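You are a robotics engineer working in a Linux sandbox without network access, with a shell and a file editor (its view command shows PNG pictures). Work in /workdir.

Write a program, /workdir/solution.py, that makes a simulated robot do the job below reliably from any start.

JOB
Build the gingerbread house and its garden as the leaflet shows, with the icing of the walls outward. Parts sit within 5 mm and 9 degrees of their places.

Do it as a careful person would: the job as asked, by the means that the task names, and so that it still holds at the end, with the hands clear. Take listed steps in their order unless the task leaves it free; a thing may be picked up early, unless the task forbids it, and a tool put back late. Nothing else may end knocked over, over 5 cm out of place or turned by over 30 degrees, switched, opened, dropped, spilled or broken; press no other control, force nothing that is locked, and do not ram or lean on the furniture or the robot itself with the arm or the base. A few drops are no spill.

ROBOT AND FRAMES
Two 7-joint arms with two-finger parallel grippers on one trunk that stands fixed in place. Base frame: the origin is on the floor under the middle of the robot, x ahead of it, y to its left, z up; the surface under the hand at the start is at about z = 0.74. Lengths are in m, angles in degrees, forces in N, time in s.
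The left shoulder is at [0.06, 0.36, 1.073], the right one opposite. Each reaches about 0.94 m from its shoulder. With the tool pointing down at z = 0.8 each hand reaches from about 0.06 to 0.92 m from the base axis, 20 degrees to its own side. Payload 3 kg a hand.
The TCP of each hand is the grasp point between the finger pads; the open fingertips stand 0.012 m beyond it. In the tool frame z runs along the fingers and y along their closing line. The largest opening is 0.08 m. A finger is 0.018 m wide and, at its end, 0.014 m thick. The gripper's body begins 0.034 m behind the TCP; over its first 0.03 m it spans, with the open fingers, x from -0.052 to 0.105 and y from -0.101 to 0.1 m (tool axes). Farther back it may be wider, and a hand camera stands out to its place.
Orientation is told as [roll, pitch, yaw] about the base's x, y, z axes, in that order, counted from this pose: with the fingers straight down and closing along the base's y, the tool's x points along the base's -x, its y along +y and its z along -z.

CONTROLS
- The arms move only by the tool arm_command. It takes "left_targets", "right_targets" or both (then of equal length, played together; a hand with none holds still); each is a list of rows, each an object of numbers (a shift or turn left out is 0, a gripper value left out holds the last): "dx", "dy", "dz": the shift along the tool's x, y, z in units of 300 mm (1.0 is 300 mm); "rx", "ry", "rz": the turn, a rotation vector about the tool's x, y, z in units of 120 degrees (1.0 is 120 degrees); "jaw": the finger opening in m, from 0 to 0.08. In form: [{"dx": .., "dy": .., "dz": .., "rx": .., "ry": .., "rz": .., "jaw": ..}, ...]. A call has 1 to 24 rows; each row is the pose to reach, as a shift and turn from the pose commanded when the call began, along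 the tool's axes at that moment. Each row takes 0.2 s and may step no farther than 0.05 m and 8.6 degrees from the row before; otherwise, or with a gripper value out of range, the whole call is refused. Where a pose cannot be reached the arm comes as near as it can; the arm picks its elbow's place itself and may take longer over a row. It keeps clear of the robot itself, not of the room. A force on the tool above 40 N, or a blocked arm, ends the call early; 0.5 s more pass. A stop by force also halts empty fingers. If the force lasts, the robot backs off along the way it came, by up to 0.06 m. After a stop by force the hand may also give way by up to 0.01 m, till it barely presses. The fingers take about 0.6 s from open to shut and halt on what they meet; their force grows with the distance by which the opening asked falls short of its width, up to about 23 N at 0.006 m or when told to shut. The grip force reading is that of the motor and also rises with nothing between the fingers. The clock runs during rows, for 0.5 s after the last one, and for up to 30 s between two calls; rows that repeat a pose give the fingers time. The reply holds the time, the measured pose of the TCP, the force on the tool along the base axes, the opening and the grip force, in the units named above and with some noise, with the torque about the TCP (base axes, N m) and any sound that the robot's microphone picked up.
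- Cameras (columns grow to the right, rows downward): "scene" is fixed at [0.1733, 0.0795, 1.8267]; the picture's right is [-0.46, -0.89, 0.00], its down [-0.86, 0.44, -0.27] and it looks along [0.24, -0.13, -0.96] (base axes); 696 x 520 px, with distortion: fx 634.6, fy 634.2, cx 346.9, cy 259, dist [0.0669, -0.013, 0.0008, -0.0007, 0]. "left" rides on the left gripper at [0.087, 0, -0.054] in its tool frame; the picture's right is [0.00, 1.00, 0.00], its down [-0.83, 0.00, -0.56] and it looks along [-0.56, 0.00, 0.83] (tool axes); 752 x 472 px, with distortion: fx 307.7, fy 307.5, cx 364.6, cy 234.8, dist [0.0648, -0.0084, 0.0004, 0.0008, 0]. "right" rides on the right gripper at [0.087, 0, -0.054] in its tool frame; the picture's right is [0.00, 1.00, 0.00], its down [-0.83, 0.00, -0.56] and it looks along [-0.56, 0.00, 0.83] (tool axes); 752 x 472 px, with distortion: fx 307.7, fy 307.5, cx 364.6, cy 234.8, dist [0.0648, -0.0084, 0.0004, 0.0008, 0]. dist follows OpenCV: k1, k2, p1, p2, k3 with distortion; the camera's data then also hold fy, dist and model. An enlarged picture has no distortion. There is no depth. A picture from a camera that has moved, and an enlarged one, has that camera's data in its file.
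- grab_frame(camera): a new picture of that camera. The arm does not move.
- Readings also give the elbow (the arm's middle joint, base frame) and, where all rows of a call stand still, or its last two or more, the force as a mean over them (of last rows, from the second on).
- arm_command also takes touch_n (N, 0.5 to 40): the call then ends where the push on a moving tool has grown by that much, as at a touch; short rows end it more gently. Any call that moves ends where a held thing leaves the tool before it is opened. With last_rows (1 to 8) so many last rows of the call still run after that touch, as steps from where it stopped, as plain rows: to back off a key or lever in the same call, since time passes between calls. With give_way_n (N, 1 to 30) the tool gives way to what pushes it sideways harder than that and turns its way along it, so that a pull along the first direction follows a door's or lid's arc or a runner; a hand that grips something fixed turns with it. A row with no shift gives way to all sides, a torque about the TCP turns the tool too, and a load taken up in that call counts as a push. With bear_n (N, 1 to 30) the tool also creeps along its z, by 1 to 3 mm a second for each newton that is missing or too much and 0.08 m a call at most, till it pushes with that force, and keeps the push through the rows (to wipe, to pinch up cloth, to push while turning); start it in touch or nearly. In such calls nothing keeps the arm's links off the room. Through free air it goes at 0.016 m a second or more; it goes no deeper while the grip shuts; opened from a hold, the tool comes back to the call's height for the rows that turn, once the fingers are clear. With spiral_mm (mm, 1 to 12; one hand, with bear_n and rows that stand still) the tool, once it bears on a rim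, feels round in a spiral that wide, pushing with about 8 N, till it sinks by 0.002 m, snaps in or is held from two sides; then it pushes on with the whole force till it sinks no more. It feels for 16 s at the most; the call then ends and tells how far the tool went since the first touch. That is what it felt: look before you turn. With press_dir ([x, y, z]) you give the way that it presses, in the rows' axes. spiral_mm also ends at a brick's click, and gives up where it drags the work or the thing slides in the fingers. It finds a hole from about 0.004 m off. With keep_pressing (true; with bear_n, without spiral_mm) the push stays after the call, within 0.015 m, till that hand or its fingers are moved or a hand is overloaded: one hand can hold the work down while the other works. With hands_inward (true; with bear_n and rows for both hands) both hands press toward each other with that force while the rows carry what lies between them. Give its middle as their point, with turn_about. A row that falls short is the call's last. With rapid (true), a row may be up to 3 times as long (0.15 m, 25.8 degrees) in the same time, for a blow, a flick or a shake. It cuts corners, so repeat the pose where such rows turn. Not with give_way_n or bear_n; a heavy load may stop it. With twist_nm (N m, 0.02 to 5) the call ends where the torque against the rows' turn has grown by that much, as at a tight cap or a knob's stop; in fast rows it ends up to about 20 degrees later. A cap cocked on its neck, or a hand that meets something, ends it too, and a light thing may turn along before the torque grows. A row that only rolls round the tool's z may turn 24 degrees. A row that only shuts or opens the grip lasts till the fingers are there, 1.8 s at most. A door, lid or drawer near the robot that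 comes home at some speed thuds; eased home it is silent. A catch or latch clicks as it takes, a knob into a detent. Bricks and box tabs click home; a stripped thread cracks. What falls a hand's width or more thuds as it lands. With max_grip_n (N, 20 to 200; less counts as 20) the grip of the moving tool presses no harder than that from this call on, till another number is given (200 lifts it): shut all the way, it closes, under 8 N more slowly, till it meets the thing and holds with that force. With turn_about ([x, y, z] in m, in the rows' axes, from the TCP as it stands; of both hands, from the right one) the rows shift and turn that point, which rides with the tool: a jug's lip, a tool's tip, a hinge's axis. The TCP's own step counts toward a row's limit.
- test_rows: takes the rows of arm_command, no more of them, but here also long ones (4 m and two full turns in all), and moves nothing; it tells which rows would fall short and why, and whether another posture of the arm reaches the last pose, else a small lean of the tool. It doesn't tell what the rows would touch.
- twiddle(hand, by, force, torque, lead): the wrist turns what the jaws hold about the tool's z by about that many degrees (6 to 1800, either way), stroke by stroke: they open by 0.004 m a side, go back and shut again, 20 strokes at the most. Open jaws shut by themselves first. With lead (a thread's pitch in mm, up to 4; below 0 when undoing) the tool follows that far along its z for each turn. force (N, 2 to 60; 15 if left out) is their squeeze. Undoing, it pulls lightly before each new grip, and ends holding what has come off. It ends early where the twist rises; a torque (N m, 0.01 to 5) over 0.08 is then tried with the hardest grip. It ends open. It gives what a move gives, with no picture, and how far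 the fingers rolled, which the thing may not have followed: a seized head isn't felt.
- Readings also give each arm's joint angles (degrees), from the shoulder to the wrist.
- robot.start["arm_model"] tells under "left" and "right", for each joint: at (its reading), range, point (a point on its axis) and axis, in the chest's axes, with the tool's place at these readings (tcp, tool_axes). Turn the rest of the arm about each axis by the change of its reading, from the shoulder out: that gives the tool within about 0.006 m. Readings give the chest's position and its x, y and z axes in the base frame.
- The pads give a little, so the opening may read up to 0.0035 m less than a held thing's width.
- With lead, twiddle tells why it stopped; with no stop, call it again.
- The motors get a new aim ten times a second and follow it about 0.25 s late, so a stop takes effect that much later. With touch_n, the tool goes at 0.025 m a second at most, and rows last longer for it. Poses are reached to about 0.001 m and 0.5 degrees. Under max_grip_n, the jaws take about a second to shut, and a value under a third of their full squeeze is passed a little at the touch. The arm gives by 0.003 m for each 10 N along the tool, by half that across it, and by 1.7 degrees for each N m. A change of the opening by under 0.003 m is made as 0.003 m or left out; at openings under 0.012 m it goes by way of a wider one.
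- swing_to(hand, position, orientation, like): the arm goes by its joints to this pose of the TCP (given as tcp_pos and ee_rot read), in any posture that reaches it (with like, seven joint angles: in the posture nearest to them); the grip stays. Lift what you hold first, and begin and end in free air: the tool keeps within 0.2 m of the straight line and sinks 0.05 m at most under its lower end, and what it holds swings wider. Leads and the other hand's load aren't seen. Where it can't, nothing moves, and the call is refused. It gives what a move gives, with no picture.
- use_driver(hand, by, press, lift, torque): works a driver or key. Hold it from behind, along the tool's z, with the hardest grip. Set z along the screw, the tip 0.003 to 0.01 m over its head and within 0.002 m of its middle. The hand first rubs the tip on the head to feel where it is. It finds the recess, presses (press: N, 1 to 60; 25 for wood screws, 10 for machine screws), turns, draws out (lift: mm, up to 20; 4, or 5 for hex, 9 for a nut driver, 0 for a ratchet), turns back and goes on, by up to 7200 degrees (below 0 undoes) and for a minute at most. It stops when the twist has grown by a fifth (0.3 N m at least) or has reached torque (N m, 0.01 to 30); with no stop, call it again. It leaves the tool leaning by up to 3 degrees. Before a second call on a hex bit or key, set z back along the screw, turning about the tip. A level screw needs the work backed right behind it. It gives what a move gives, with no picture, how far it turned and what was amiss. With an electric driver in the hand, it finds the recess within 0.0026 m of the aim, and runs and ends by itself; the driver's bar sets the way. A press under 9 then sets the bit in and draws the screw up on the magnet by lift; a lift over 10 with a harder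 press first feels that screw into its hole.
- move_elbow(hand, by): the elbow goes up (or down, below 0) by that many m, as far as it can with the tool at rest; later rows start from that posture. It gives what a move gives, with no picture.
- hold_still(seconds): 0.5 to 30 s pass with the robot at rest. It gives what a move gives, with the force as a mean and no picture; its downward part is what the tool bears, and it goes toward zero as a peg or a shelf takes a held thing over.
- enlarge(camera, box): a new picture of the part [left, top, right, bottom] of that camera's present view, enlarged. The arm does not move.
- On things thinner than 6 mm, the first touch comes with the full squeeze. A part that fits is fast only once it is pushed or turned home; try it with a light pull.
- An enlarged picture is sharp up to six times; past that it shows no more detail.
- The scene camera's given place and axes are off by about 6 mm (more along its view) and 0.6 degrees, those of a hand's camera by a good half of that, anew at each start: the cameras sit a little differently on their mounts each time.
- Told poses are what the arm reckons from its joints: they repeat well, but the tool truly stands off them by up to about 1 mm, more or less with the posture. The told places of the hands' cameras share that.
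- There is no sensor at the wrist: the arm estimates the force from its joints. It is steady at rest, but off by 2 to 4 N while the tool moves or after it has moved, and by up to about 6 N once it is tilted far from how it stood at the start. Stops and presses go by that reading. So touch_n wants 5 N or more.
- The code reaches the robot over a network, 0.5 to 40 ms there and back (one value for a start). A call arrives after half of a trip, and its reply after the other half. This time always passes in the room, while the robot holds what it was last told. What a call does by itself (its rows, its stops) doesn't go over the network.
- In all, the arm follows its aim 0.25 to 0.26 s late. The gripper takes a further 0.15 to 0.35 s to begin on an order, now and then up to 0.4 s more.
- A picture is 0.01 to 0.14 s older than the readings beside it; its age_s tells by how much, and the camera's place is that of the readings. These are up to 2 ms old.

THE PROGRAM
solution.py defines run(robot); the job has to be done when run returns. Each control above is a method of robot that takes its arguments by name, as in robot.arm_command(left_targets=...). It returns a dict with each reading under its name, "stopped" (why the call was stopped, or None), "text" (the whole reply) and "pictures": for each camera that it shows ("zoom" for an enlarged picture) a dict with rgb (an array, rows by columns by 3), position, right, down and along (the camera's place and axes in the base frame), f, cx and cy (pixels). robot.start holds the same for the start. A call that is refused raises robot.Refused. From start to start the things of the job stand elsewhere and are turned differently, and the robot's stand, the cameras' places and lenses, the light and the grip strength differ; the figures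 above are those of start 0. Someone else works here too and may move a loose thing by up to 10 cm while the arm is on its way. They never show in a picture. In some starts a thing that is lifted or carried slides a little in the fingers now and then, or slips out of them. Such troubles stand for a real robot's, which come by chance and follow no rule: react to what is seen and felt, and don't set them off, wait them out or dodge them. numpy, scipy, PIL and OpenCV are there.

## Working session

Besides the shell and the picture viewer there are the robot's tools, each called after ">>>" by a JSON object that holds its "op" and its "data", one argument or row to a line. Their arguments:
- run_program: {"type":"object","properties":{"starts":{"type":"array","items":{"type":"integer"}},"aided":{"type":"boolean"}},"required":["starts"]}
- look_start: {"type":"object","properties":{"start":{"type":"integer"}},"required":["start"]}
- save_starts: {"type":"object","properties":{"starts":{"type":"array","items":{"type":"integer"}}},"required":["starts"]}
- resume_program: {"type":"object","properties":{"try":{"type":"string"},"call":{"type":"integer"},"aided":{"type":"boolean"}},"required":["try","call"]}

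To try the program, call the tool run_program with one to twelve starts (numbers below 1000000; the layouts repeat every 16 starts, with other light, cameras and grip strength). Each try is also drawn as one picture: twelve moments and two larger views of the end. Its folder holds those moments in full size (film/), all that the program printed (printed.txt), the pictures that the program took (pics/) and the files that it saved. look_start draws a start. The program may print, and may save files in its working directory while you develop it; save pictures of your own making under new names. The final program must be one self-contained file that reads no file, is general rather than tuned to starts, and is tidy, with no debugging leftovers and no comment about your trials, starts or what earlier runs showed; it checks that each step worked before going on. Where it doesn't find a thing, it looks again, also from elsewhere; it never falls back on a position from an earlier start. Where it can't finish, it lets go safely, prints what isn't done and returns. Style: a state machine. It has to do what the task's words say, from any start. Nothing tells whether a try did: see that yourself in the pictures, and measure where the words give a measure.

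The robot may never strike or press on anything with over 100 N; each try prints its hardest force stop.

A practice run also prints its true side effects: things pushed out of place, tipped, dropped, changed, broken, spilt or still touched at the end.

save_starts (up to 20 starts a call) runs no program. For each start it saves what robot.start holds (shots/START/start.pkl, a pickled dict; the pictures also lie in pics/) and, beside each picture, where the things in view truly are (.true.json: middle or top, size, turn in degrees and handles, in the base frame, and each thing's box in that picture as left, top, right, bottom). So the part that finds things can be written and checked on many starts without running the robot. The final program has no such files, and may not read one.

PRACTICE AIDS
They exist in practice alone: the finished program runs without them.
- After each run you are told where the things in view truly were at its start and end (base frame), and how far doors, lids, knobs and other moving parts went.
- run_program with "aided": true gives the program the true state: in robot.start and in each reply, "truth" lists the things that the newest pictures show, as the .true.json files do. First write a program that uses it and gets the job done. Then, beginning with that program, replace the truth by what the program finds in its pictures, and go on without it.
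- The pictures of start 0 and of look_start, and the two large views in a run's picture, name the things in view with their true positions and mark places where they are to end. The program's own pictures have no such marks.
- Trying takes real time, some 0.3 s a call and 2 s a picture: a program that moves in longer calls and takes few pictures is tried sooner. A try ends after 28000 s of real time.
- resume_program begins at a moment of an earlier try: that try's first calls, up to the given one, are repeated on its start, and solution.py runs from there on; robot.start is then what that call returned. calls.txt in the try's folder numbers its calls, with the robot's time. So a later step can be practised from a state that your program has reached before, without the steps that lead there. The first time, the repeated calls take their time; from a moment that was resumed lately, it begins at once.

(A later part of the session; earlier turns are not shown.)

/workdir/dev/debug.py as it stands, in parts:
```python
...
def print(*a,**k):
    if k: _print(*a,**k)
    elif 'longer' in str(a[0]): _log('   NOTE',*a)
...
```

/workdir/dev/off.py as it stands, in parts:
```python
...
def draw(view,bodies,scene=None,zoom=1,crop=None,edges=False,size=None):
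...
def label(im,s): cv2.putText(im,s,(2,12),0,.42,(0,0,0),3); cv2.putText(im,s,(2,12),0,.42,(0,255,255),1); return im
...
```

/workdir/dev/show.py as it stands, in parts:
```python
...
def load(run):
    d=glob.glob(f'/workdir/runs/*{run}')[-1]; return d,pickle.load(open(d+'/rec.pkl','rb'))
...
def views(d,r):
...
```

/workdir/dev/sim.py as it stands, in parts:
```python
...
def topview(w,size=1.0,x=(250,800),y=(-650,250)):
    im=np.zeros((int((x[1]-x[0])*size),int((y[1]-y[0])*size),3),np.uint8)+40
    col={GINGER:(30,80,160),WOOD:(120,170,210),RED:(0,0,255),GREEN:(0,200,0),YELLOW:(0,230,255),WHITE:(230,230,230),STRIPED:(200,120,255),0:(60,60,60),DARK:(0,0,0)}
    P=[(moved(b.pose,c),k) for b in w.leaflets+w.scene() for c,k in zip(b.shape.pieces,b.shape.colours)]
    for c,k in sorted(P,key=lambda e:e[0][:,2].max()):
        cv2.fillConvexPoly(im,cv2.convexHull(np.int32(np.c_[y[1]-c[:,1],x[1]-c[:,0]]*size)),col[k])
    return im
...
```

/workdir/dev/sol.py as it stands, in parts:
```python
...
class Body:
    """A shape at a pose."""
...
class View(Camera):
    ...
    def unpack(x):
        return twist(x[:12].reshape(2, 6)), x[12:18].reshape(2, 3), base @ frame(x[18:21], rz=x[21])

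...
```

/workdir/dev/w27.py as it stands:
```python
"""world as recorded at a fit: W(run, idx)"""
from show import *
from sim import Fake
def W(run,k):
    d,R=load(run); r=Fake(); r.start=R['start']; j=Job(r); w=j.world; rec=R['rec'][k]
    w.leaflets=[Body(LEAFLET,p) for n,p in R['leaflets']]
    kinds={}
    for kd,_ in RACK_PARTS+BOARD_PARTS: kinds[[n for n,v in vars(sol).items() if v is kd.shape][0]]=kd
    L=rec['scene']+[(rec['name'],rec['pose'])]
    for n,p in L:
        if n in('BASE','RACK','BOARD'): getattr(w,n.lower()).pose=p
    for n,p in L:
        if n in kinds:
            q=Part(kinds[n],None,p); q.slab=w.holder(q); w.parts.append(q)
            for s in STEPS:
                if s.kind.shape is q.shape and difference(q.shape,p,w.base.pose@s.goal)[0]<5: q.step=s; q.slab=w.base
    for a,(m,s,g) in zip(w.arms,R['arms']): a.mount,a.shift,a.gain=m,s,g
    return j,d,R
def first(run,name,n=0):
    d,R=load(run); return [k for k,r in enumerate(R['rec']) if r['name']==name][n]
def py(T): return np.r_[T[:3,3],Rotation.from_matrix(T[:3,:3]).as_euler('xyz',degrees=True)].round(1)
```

```bash
cd /workdir; python dev/sum.py 041 | cut -c1-220 | head -120; cat dev/src/10_geometry.py | head -95
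```

```text
== 041_start101
1@83: l5.1 detour(sugar stick) l0.8  [0.7 0.5]s0.1
11@406: r5.7 detour(lollipop) r5.7 MEASURE@454[ 0.2 1.1 -2.4 0.8 -0.1 0.7]  [2.9 3.9]s-0.1
12@484: #337fit_=0.49 r2.5 MEASURE@507[-3.5 -0.3 -1.8 -0.8 3. -0.5]  [2.1 3.2]s-0.1
END calls 792 cpu 264
== 041_start102
1@91: l1.0 stop(PI101 arm_command row 7 (left hand): the held thing left the tool; the commanded pose is now the) [PICK: the left hand was held up] stop(SE108) [SEAT: the left hand was held up] MEASURE@112[ 1.8 0.4 -23.1
7@284: l1.3 stop(CA296 arm_command row 6 (left hand): the held thing left the tool; the commanded pose is now the) [CARR: the left hand was held up] SEARCH@300 #219fit_=0.00 #224fit_=0.00 #225fit_=0.00 #226fit_=0.00 #228
9@358: SEARCH@358 #275fit_=0.10 #276fit_=0.00 #277fit_=0.02 l2.2  [0.3 0.2]s-0.5
10@394: [SHOV: no grip would do] [SHOV: no grip would do] [SHOV: no grip would do] [SHOV: no grip would do] [SHOV: no grip would do] [SHOV: no grip would do] [SHOV: no grip would do] [SHOV: no grip would do] [SHOV: no gr
15@647: r6.6 MEASURE@669[ 2.3 1.7 -1.5 1.9 -8. -1. ]  [1.5 0.1]s1.0
END calls 810 cpu 350
== 041_start103
0@60: l0.7 MEASURE@75[ -1.3 -0.2 -14.4 -0.6 0.4 0.1]  [1.1 1.3]s0.4
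4@196: r1.1 #181appr=0.01 #182refi=0.33 #183refi=0.33 SEARCH@224 r1.2  [0.4 0.4]s0.6
5@264: SEARCH@264 [SEAR: not found] SEARCH@274 #234fit_=0.44 r1.5 stop(SE315) stop(SE316) [SEAT: was held up 3 mm over its place] MEASURE@320[-1.7 -0.2 -3.4 0. 0.2 2.1]  [0.8 0.2]s-0.3
6@345: r5.0 detour(lollipop) r5.5 MEASURE@402[ 1.7 -0.2 0.7 -1.1 0.4 1.6] MEASURE@413[ 1.7 -0.1 0.4 1.2 -0.8 2.9]  [0.8 0. ]s0.3
11@548: r6.1 stop(CA569 arm_command row 21 (right hand): the held thing left the tool; the commanded pose is now t) [CARR: the right hand met something on its way] SEARCH@572 #428fit_=0.02 #429fit_=0.00 [SHOV: no grip wo
14@777: cpu185.9 r3.0 detour(red gumdrop) cpu213.6 r1.5 detour(red gumdrop) cpu207.9 r1.5 detour(red gumdrop) cpu205.0 r1.5 detour(red gumdrop) cpu198.1 r1.5 detour(red gumdrop) cpu189.6 r1.5 detour(red gumdrop) cpu167.6
15@1235: SEARCH@1235 #633fit_=0.00 #634fit_=0.00 cpu187.4 r2.9 detour(green gumdrop) cpu213.8 r2.3 detour(green gumdrop) cpu207.6 r2.3 detour(green gumdrop) cpu170.5 r2.3 detour(green gumdrop) cpu203.8 r2.3 detour(green 
END calls 1700 cpu 6015
== 041_start104
5@215: r2.4 #176appr=0.00 #177refi=0.00 SEARCH@237 r2.4  [0.9 0.1]s0.0
END calls 758 cpu 257
== 041_start107
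11@371: r4.4 detour(lollipop) r5.5 MEASURE@419[ 0.2 -0.1 -0.5 0.5 -0.5 0.7] stop(SE436) [VERI: does not sit in its place] r2.0 MEASURE@477[-0.5 -0. -1. 0.1 0.1 0.1]  [1.7 3.1]s0.5
15@648: r3.7 detour(green gumdrop) r8.0 detour(green gumdrop) r7.3  [0.8 0. ]s0.1
16@731: r8.3 detour(green gumdrop) r2.9  [0.8 0. ]s0.6
END calls 895 cpu 315
== 041_start89
11@372: r3.4 detour(lollipop) r6.2 MEASURE@421[ 0.1 0.1 0. 1.2 -0.8 -0.4]  [1.7 3.2]s0.1
-1@745: candy cane: no longer in its place
END calls 833 cpu 316
== 041_start90
5@196: r1.4 #167appr=0.00 #168refi=0.00 SEARCH@221 #173fit_=0.49 r1.3  [1. 0.3]s0.1
8@312: l1.6 stop(SE330) stop(SE331) [SEAT: was held up 9 mm over its place] MEASURE@335[ 0.5 0.3 -10. 0.4 -0. 0.9]  [0.7 0.3]s0.1
10@394: l2.3 stop(CA405 swing_to stopped (left hand): the held thing left the tool; the commanded pose is now the ) [CARR: the left arm was stopped: stopped (left hand): the held thing left the tool; the commanded pose i
11@480: [SHOV: no grip would do] [SHOV: no grip would do] [SHOV: no grip would do] [SHOV: no grip would do] [SHOV: no grip would do] [SHOV: no grip would do] [SHOV: no grip would do] [SHOV: no grip would do] [SHOV: no gr
13@632: #396fit_=0.48 r2.1 MEASURE@654[ 0. -0.4 -0.9 -0.3 -1.8 1.1]  [0.5 0.8]s0.1
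15@721: r6.6 MEASURE@743[ 1.7 -0.2 -0.2 -0.4 -8.1 -0. ] [SEAT: has turned in the fingers] MEASURE@768[ 1.6 -0. -0.1 0.5 -8.2 0.1] MEASURE@787[ 1.8 -0. 0.2 0.7 -9.6 0.5] [SEAT: has turned in the fingers] MEASURE@812[ 1.1 
17@895: [SHOV: no grip would do] [SHOV: no grip would do] [SHOV: no grip would do] [SHOV: no grip would do] [SHOV: no grip would do] [SHOV: no grip would do] [SHOV: no grip would do] [SHOV: no grip would do] [SHOV: no gr
END calls 1030 cpu 402
== 041_start92
6@223: r5.2 detour(lollipop) r4.7  [0.2 0.5]s0.2
11@390: r5.6 MEASURE@412[-0.3 1.3 -0.4 1.9 -2.8 0.2] [VERI: does not sit in its place] l1.3 MEASURE@473[-0.7 0.1 0.5 -0. -0.7 1.3] [VERI: does not sit in its place]
14@631: r6.4 MEASURE@654[ 0.4 -0.1 -1.2 0.5 -1.7 0.7]  [1.4 0.1]s-0.4
16@723: r7.7 detour(green gumdrop) r2.9  [0.7 0.1]s-0.3
18@809: l2.8 [ALIG: slipped out of the fingers] SEARCH@826 #575fit_=0.00 #576fit_=0.00 #577fit_=0.09 #578fit_=0.00 #579fit_=0.00 #580fit_=0.09 l3.0 stop(CA848) [CARR: the left hand met something on its way] stop(CA850) [
END calls 950 cpu 242
== 041_start93
5@195: r1.4 stop(SE217) stop(SE218) [SEAT: was held up 3 mm over its place] MEASURE@222[ 0.2 -0. -3.9 -0.1 -0.5 -0.2]  [0.9 0.1]s0.6
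6@246: r5.1 detour(lollipop) r4.6  [0.9 0.5]s0.2
11@433: r5.7 MEASURE@455[-0.1 0.7 -0.9 2.5 2.3 0.2] [VERI: does not sit in its place] l1.4 MEASURE@518[ 0.8 -0. 0. -0. 0.5 0.8]  [0.4 0.8]s0.6
13@607: r1.7 stop(CA626 swing_to stopped (right hand): the held thing left the tool; the commanded pose is now the) [CARR: the right arm was stopped: stopped (right hand): the held thing left the tool; the commanded pose
16@848: [SHOV: no grip would do] [SHOV: no grip would do] [SHOV: no grip would do] [SHOV: no grip would do] [SHOV: no grip would do] [SHOV: no grip would do] [SHOV: no grip would do] [SHOV: no grip would do] [SHOV: no gr
17@947: [SHOV: no grip would do] r8.3  [0.6 0.1]s0.3
END calls 1044 cpu 381
== 041_start96
6@224: [SHOV: no grip would do] [SHOV: no grip would do] [SHOV: no grip would do] [SHOV: no grip would do] [SHOV: no grip would do] [SHOV: no grip would do] [SHOV: no grip would do] [SHOV: no grip would do] [SHOV: no gri
10@402: l2.2 stop(SE422) stop(SE423) [SEAT: was held up 9 mm over its place] MEASURE@429[-3.1 0.7 0.9 0.3 3.2 -0.8] [SEAT: the base was not seen in its place] MEASURE@463[-2.6 -0.3 1.4 -0.8 3.9 -0.5]  [1. 0.5]s0.3
11@492: r1.7 MEASURE@513[-0. -0.4 -1.4 -1.9 4.7 -0.7] stop(SE531) [SEAT: has turned in the fingers] MEASURE@540[ 0.1 -0.1 8. 0.5 -0.5 -0.1]  [2.6 4.7]s0.6
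16@743: l3.4 MEASURE@767[-0.3 0.1 0. 0.8 2.5 -0.5]  [0.7 0.2]s-0.1
17@795: cpu139.0 l6.2 detour(red gumdrop) r4.8  [0.4 0. ]s0.1
END calls 919 cpu 578
== 041_start97
6@231: r5.2 detour(lollipop) r5.7  [0.8 0.6]s-0.1
11@399: r6.0 MEASURE@421[ 0.2 -0.4 0.5 -0.5 0.2 0.5] [VERI: does not sit in its place] l2.1 MEASURE@483[-0.3 0.1 0.5 0.2 -0.2 -0.6] [VERI: does not sit in its place] l2.2 MEASURE@546[-0.4 0. -0.2 -0.2 1. 0.1]  [1.8 3.1]s
14@682: l6.2 detour(red gumdrop) cpu81.9 l4.8 detour(red gumdrop) MEASURE@738[-0.8 -0.9 4.2 1. -2.3 2.2] r6.3  [1.3 0.1]s0.7
15@791: r6.3 #551appr=0.00 #552refi=0.00 SEARCH@817 #560fit_=0.00 #561fit_=0.00 r6.3 stop(SE850)  [0.9 0. ]s1.6
17@888: r10.5 detour(red gumdrop) stop(CA909 swing_to stopped (right hand): the held thing left the tool; the commanded pose is now the) [CARR: the right arm was stopped: stopped (right hand): the held thing left the too
END calls 1090 cpu 443
== 041_start99
10@331: l2.3 stop(SE351) stop(SE352) [SEAT: was held up 10 mm over its place] MEASURE@358[ 1.2 0.5 1.1 0.2 0.8 -0.4]  [1.1 0.2]s0.2
11@387: cpu26.3 l4.6 detour(lollipop) r7.5 MEASURE@444[ 0.1 -0.1 -0.5 -0.1 0.6 0.2]  [1.4 4. ]s0.4
19@748: r4.6 stop(SE767) [SEAT: was held up 4 mm over its place] MEASURE@772[ 0.7 0.5 0.4 0.5 -1. -0.2] [SEAT: the base was not seen in its place] MEASURE@808[ 0.3 0.6 0.4 0.7 0. -0.6]  [0.7 0.8]s-0.6
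-1@838: candy cane: no longer in its place
END calls 930 cpu 272
"""Builds the gingerbread house and its garden.

The job is a state machine (class Job): survey the table, then for each part of the leaflet
find it, plan a grip, pick it, carry it, seat it and verify it.  Things are found by fitting
their shapes to the pictures of the hand cameras, which are calibrated on the holes of the base.

Lengths are in mm and angles in degrees; a pose is a 4x4 matrix in the robot's base frame.
"""
import itertools
from collections import namedtuple
from enum import Enum
from functools import cached_property

import cv2
import numpy as np
from scipy import ndimage
from scipy.optimize import least_squares
from scipy.spatial import ConvexHull
from scipy.spatial.transform import Rotation


# ------------------------------------------------------------------------------------- geometry

def frame(place=(0, 0, 0), rx=0.0, ry=0.0, rz=0.0):
    """The pose at a place, turned about x, y and z in that order."""
    pose = np.eye(4)
    pose[:3, :3] = Rotation.from_euler("xyz", [rx, ry, rz], degrees=True).as_matrix()
    pose[:3, 3] = place
    return pose


def twist(vector):
    """The pose (or poses) of a shift and a rotation vector."""
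    vector = np.asarray(vector, float)
    pose = np.zeros(vector.shape[:-1] + (4, 4))
    pose[..., :3, :3] = Rotation.from_rotvec(vector[..., 3:], degrees=True).as_matrix()
    pose[..., :3, 3] = vector[..., :3]
    pose[..., 3, 3] = 1
    return pose


def offset(origin, pose):
    """The shift and the rotation vector that lead from origin to pose, in the axes of origin."""
    step = inverse(origin) @ pose
    return np.r_[step[:3, 3], Rotation.from_matrix(step[:3, :3]).as_rotvec(degrees=True)]


def inverse(pose):
    return np.linalg.inv(pose)


def moved(pose, points):
    """The points, given in the frame of a pose (or of several), in the frame outside it."""
    points = np.asarray(points, float)
    if pose.ndim == 2:
        return points @ pose[:3, :3].T + pose[:3, 3]
    return points @ pose[:, :3, :3].transpose(0, 2, 1) + pose[:, None, :3, 3]


def shifted(pose, shift):
    pose = pose.copy()
    pose[..., :3, 3] += shift
    return pose


def raised(pose, height):
    return shifted(pose, (0, 0, height))


def norm(vectors):
    return np.linalg.norm(vectors, axis=-1)


def unit(vectors):
    return vectors / (norm(vectors)[..., None] + 1e-12)


def angle(a, b):
    return np.degrees(np.arccos(np.clip((unit(np.asarray(a, float)) * unit(np.asarray(b, float))).sum(-1), -1, 1)))


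def heading(vector):
    return np.degrees(np.arctan2(vector[1], vector[0]))


def ramp(value, zero, one):
    return np.clip((value - zero) / (one - zero), 0, 1)


UP = np.array([0.0, 0.0, 1.0])
DOWN = frame(ry=180)
HALF_TURN = frame(rz=180)
```

```bash
cd /workdir; ls runs/041_start96 runs/041_start96/film | head -40; cat dev/show.py; for s in 96 90 93 102 103; do echo == $s; grep -n "no grip" runs/041_start$s/log.txt | head -3; done
```

```text
runs/041_start96:
calls.txt
film
film.png
log.txt
pics
printed.txt
rec.pkl
solution.py

runs/041_start96/film:
00_0s.png
01_37s.png
02_118s.png
03_167s.png
04_232s.png
05_330s.png
06_605s.png
07_849s.png
08_1047s.png
09_1224s.png
10_1516s.png
11_1744s.png
"""show.py RUN idx idx ... : overlays of recorded fits -> pics/a.png ; 'f' prefix = full picture"""
from off import *
import glob,sol
def load(run):
    d=glob.glob(f'/workdir/runs/*{run}')[-1]; return d,pickle.load(open(d+'/rec.pkl','rb'))
def unpack(L): return [Body(getattr(sol,n),p) for n,p in L]
def views(d,r):
    out=[]
    for v in r['views']:
        calls=[l.split() for l in open(d+'/calls.txt') if l[0].isdigit()]
        k=[int(l[0]) for l in calls if l[3] in('grab_frame','enlarge')].index(v['n'])
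        f=sorted((g for g in glob.glob(d+'/pics/*.png') if '/000_' not in g),key=lambda g:int(os.path.basename(g).split('_')[0]))[k]
        p=dict(rgb=cv2.imread(f)[...,::-1],f=v['focus'][0],fy=v['focus'][1],cx=v['middle'][0]+.5,cy=v['middle'][1]+.5,dist=v['lens'])
        out.append(View(p,v['pose'],unpack(v['hands']),v['gain'])); out[-1].n=v['n']
    return out
if __name__=='__main__':
    ims=[];full=False
    for a in sys.argv[1:]:
        if 'start' in a: d,R=load(a); continue
        full=a[0]=='f'; k=int(a.lstrip('f')); r=R['rec'][k]; sh=getattr(sol,r['name']); b=Body(sh.squashed(*r['sq']) if r.get('sq') else sh,r['pose']); sc=unpack(r['scene'])
        for v in views(d,r):
            im=draw(v,[b]+sc,[b]+sc) if full else draw(v,[b],sc,crop=b,size=380)
            ims.append(label(im,f"#{k} {r['who']} {r['name']} v{v.n} q{r['q']:.2f}"))
    grid(ims,2 if full else min(4,len(ims)))
== 96
272:   SETBACK no grip would do
281:   SETBACK no grip would do
290:   SETBACK no grip would do
== 90
575:   SETBACK no grip would do
584:   SETBACK no grip would do
593:   SETBACK no grip would do
== 93
786:   SETBACK no grip would bring the part to its place
794:   SETBACK no grip would bring the part to its place
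802:   SETBACK no grip would bring the part to its place
== 102
492:   SETBACK no grip would do
501:   SETBACK no grip would do
510:   SETBACK no grip would do
== 103
699:   SETBACK no grip would do
710:   SETBACK no grip would do
719:   SETBACK no grip would do
```

```bash
cd /workdir; sed -n 262,273p runs/041_start96/log.txt | cut -c1-170; echo; sed -n 566,576p runs/041_start90/log.txt | cut -c1-170; grep -n "no grip" runs/041_start90/log.txt | sed -n 10,11p; echo;  sed -n 778,787p runs/041_start93/log.txt | cut -c1-170; grep -n "no grip would do" runs/041_start93/log.txt | head -1; echo; sed -n 484,493p runs/041_start102/log.txt | cut -c1-170; echo; sed -n 690,700p runs/041_start103/log.txt | cut -c1-170
```

```text
   #171 judge ROOF v[224] q=0.95/0.95 s94 d=[-0.7 -0.6 -0.1 -0.1  0.4  0.1]
   #172 judge ROOF v[224] q=0.94/0.94 s93 d=[-0.8 -0.6 -0.1 -0.1  0.5  0.1]
   placed [0.9 0.4] short -0.1
6 CHOOSE call 224 clock 368
6 STUDY call 224 clock 368
   #173 refine STICK v[228, 232] q=0.90/0.82 s205 d=[ -0.2  -1.2  -0.2 180.   -0.    0.1]
      at [ 469.5 -174.4  746.7  158.9   89.9  -17.2] rivals [(0.91, 180)]
6 PLAN call 232 clock 382
   cpu 21.5
6 SHOVE call 232 clock 382
   SETBACK no grip would do
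6 RECOVER call 232 clock 382

   #351 judge UPPER_TREE v[480, 478] q=0.81/0.78 s82 d=[-0.   0.2  0.9 -0.  -0.2 -1.8]
   placed [0.8 1.7] short 0.5
11 CHOOSE call 480 clock 835
11 STUDY call 480 clock 835
   #352 refine LOLLIPOP v[486, 490] q=0.92/0.84 s125 d=[-7.9  3.5  0.6 -4.7 -9.7  4.8]
      at [ 546.6 -132.8  754.1  -69.4  -54.2  -90.8] rivals []
11 PLAN call 490 clock 853
   cpu 10.4
11 SHOVE call 490 clock 853
   SETBACK no grip would do
11 RECOVER call 490 clock 853
1040:   SETBACK no grip would do
1050:   SETBACK no grip would do

      at [ 483.7 -119.2  771.1 -113.7    8.2  -27.9] rivals []
   cpu 7.3
13 CHOOSE call 696 clock 1170
   cpu 7.2
13 STUDY call 696 clock 1170
   #496 refine CANE v[699, 704] q=0.81/0.80 s162 d=[0.4 3.2 1.7 4.1 0.2 3. ]
      at [ 483.7 -119.   767.5 -109.8   11.   -29.2] rivals []
13 PLAN call 704 clock 1195
   SETBACK no grip would bring the part to its place
13 RECOVER call 704 clock 1195
908:   SETBACK no grip would do

   placed [0.3 0.2] short -0.5
10 CHOOSE call 394 clock 682
10 STUDY call 394 clock 682
   #302 refine UPPER_TREE v[397, 400] q=0.95/0.91 s227 d=[ 1.6  0.8  0.6 -0.1  0.2  0.5]
      at [659.8 183.6 789.3 178.7  70.6  90.8] rivals []
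10 PLAN call 400 clock 692
   cpu 9.7
10 SHOVE call 400 clock 692
   SETBACK no grip would do
10 RECOVER call 400 clock 692

      at [ 426.3 -110.4  766.6   92.    80.6   90.6] rivals []
   cpu 6.0
11 CHOOSE call 582 clock 998
11 STUDY call 582 clock 998
   #432 refine LOLLIPOP v[587, 591] q=0.69/0.64 s32 d=[  4.5  -0.8   0.4 -19.7 -11.4  30.7]
      at [ 426.7 -110.5  762.    62.5   48.3   80.7] rivals []
11 PLAN call 591 clock 1018
   cpu 14.0
11 SHOVE call 591 clock 1018
   SETBACK no grip would do
11 RECOVER call 591 clock 1018
```

```bash
cd /workdir/dev; sed -n 1036,1038p ../runs/041_start90/log.txt | cut -c1-150; sed -n 903,906p ../runs/041_start93/log.txt | cut -c1-150; cat > t40.py <<'E'
from w27 import *
from sim import topview
import re
def lastfit(run,pattern,n=0):
    d,R=load(run); L=open(d+'/log.txt').read().split('\n')
    i=[k for k,l in enumerate(L) if pattern in l][n]
    while not re.match(r'\s+#\d+ (refine|fit_part|judge)',L[i]): i-=1
    return int(L[i].split()[0][1:])
CASES=[('041_start96','no grip would do',0),('041_start90','no grip would do',0),('041_start90','no grip would do',10),('041_start93','no grip would bring',0),('041_start93','no grip would do',0),('041_start102','no grip would do',0),('041_start103','no grip would do',0)]
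if __name__=='__main__':
    ims=[]
    for c in CASES:
        k=lastfit(*c); j,d,R=W(c[0],k); r=R['rec'][k]; print(c,k,r['name'],py(r['pose']))
        sh=getattr(sol,r['name']); b=Body(sh,r['pose']); cc=b.centre
        tv=topview(j.world,1.25,(cc[0]-150,cc[0]+150),(cc[1]-150,cc[1]+150)); ims.append(label(cv2.resize(tv,(380,380)),c[0][4:]+' '+r['name']))
        for v in views(d,r)[:1]: ims.append(cv2.resize(draw(v,[b],unpack(r['scene'])),(600,380)))
    rows=[np.hstack(ims[i:i+4]) if len(ims[i:i+4])==4 else np.hstack(ims[i:i+2]+[ims[i]*0,ims[i+1]*0]) for i in range(0,len(ims),4)]
    cv2.imwrite('/workdir/pics/a.png',np.vstack(rows))
E
python t40.py
```

```text
   #622 refine RED_GUMDROP v[900, 903] q=0.74/0.56 s29 d=[-0.4 -0.3 -0.2  0.  -0.   8.8]
      at [ 557.7 -145.   739.8    0.    -0.    26.1] rivals [(0.7, 180), (0.56, 92)]
17 PLAN call 903 clock 1597
16 STUDY call 848 clock 1490
   #535 refine GREEN_GUMDROP v[851, 854] q=0.76/0.73 s31 d=[ -0.9  -0.9   0.1  -0.    0.  -35.6]
      at [507.8 -98.8 740.3  -0.    0.   -1. ] rivals [(0.61, 92), (0.6, 180)]
16 PLAN call 854 clock 1500
('041_start96', 'no grip would do', 0) 173 STICK [ 469.5 -174.4  746.7  158.9   89.9  -17.2]
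('041_start90', 'no grip would do', 0) 352 LOLLIPOP [ 546.6 -132.8  754.1  -69.4  -54.2  -90.8]
('041_start90', 'no grip would do', 10) 624 RED_GUMDROP [ 557.8 -144.9  739.9    0.1    0.   -27.2]
('041_start93', 'no grip would bring', 0) 496 CANE [ 483.7 -119.   767.5 -109.8   11.   -29.2]
('041_start93', 'no grip would do', 0) 535 GREEN_GUMDROP [507.8 -98.8 740.3  -0.    0.   -1. ]
('041_start102', 'no grip would do', 0) 302 UPPER_TREE [659.8 183.6 789.3 178.7  70.6  90.8]
('041_start103', 'no grip would do', 0) 432 LOLLIPOP [ 426.7 -110.5  762.    62.5   48.3   80.7]
```

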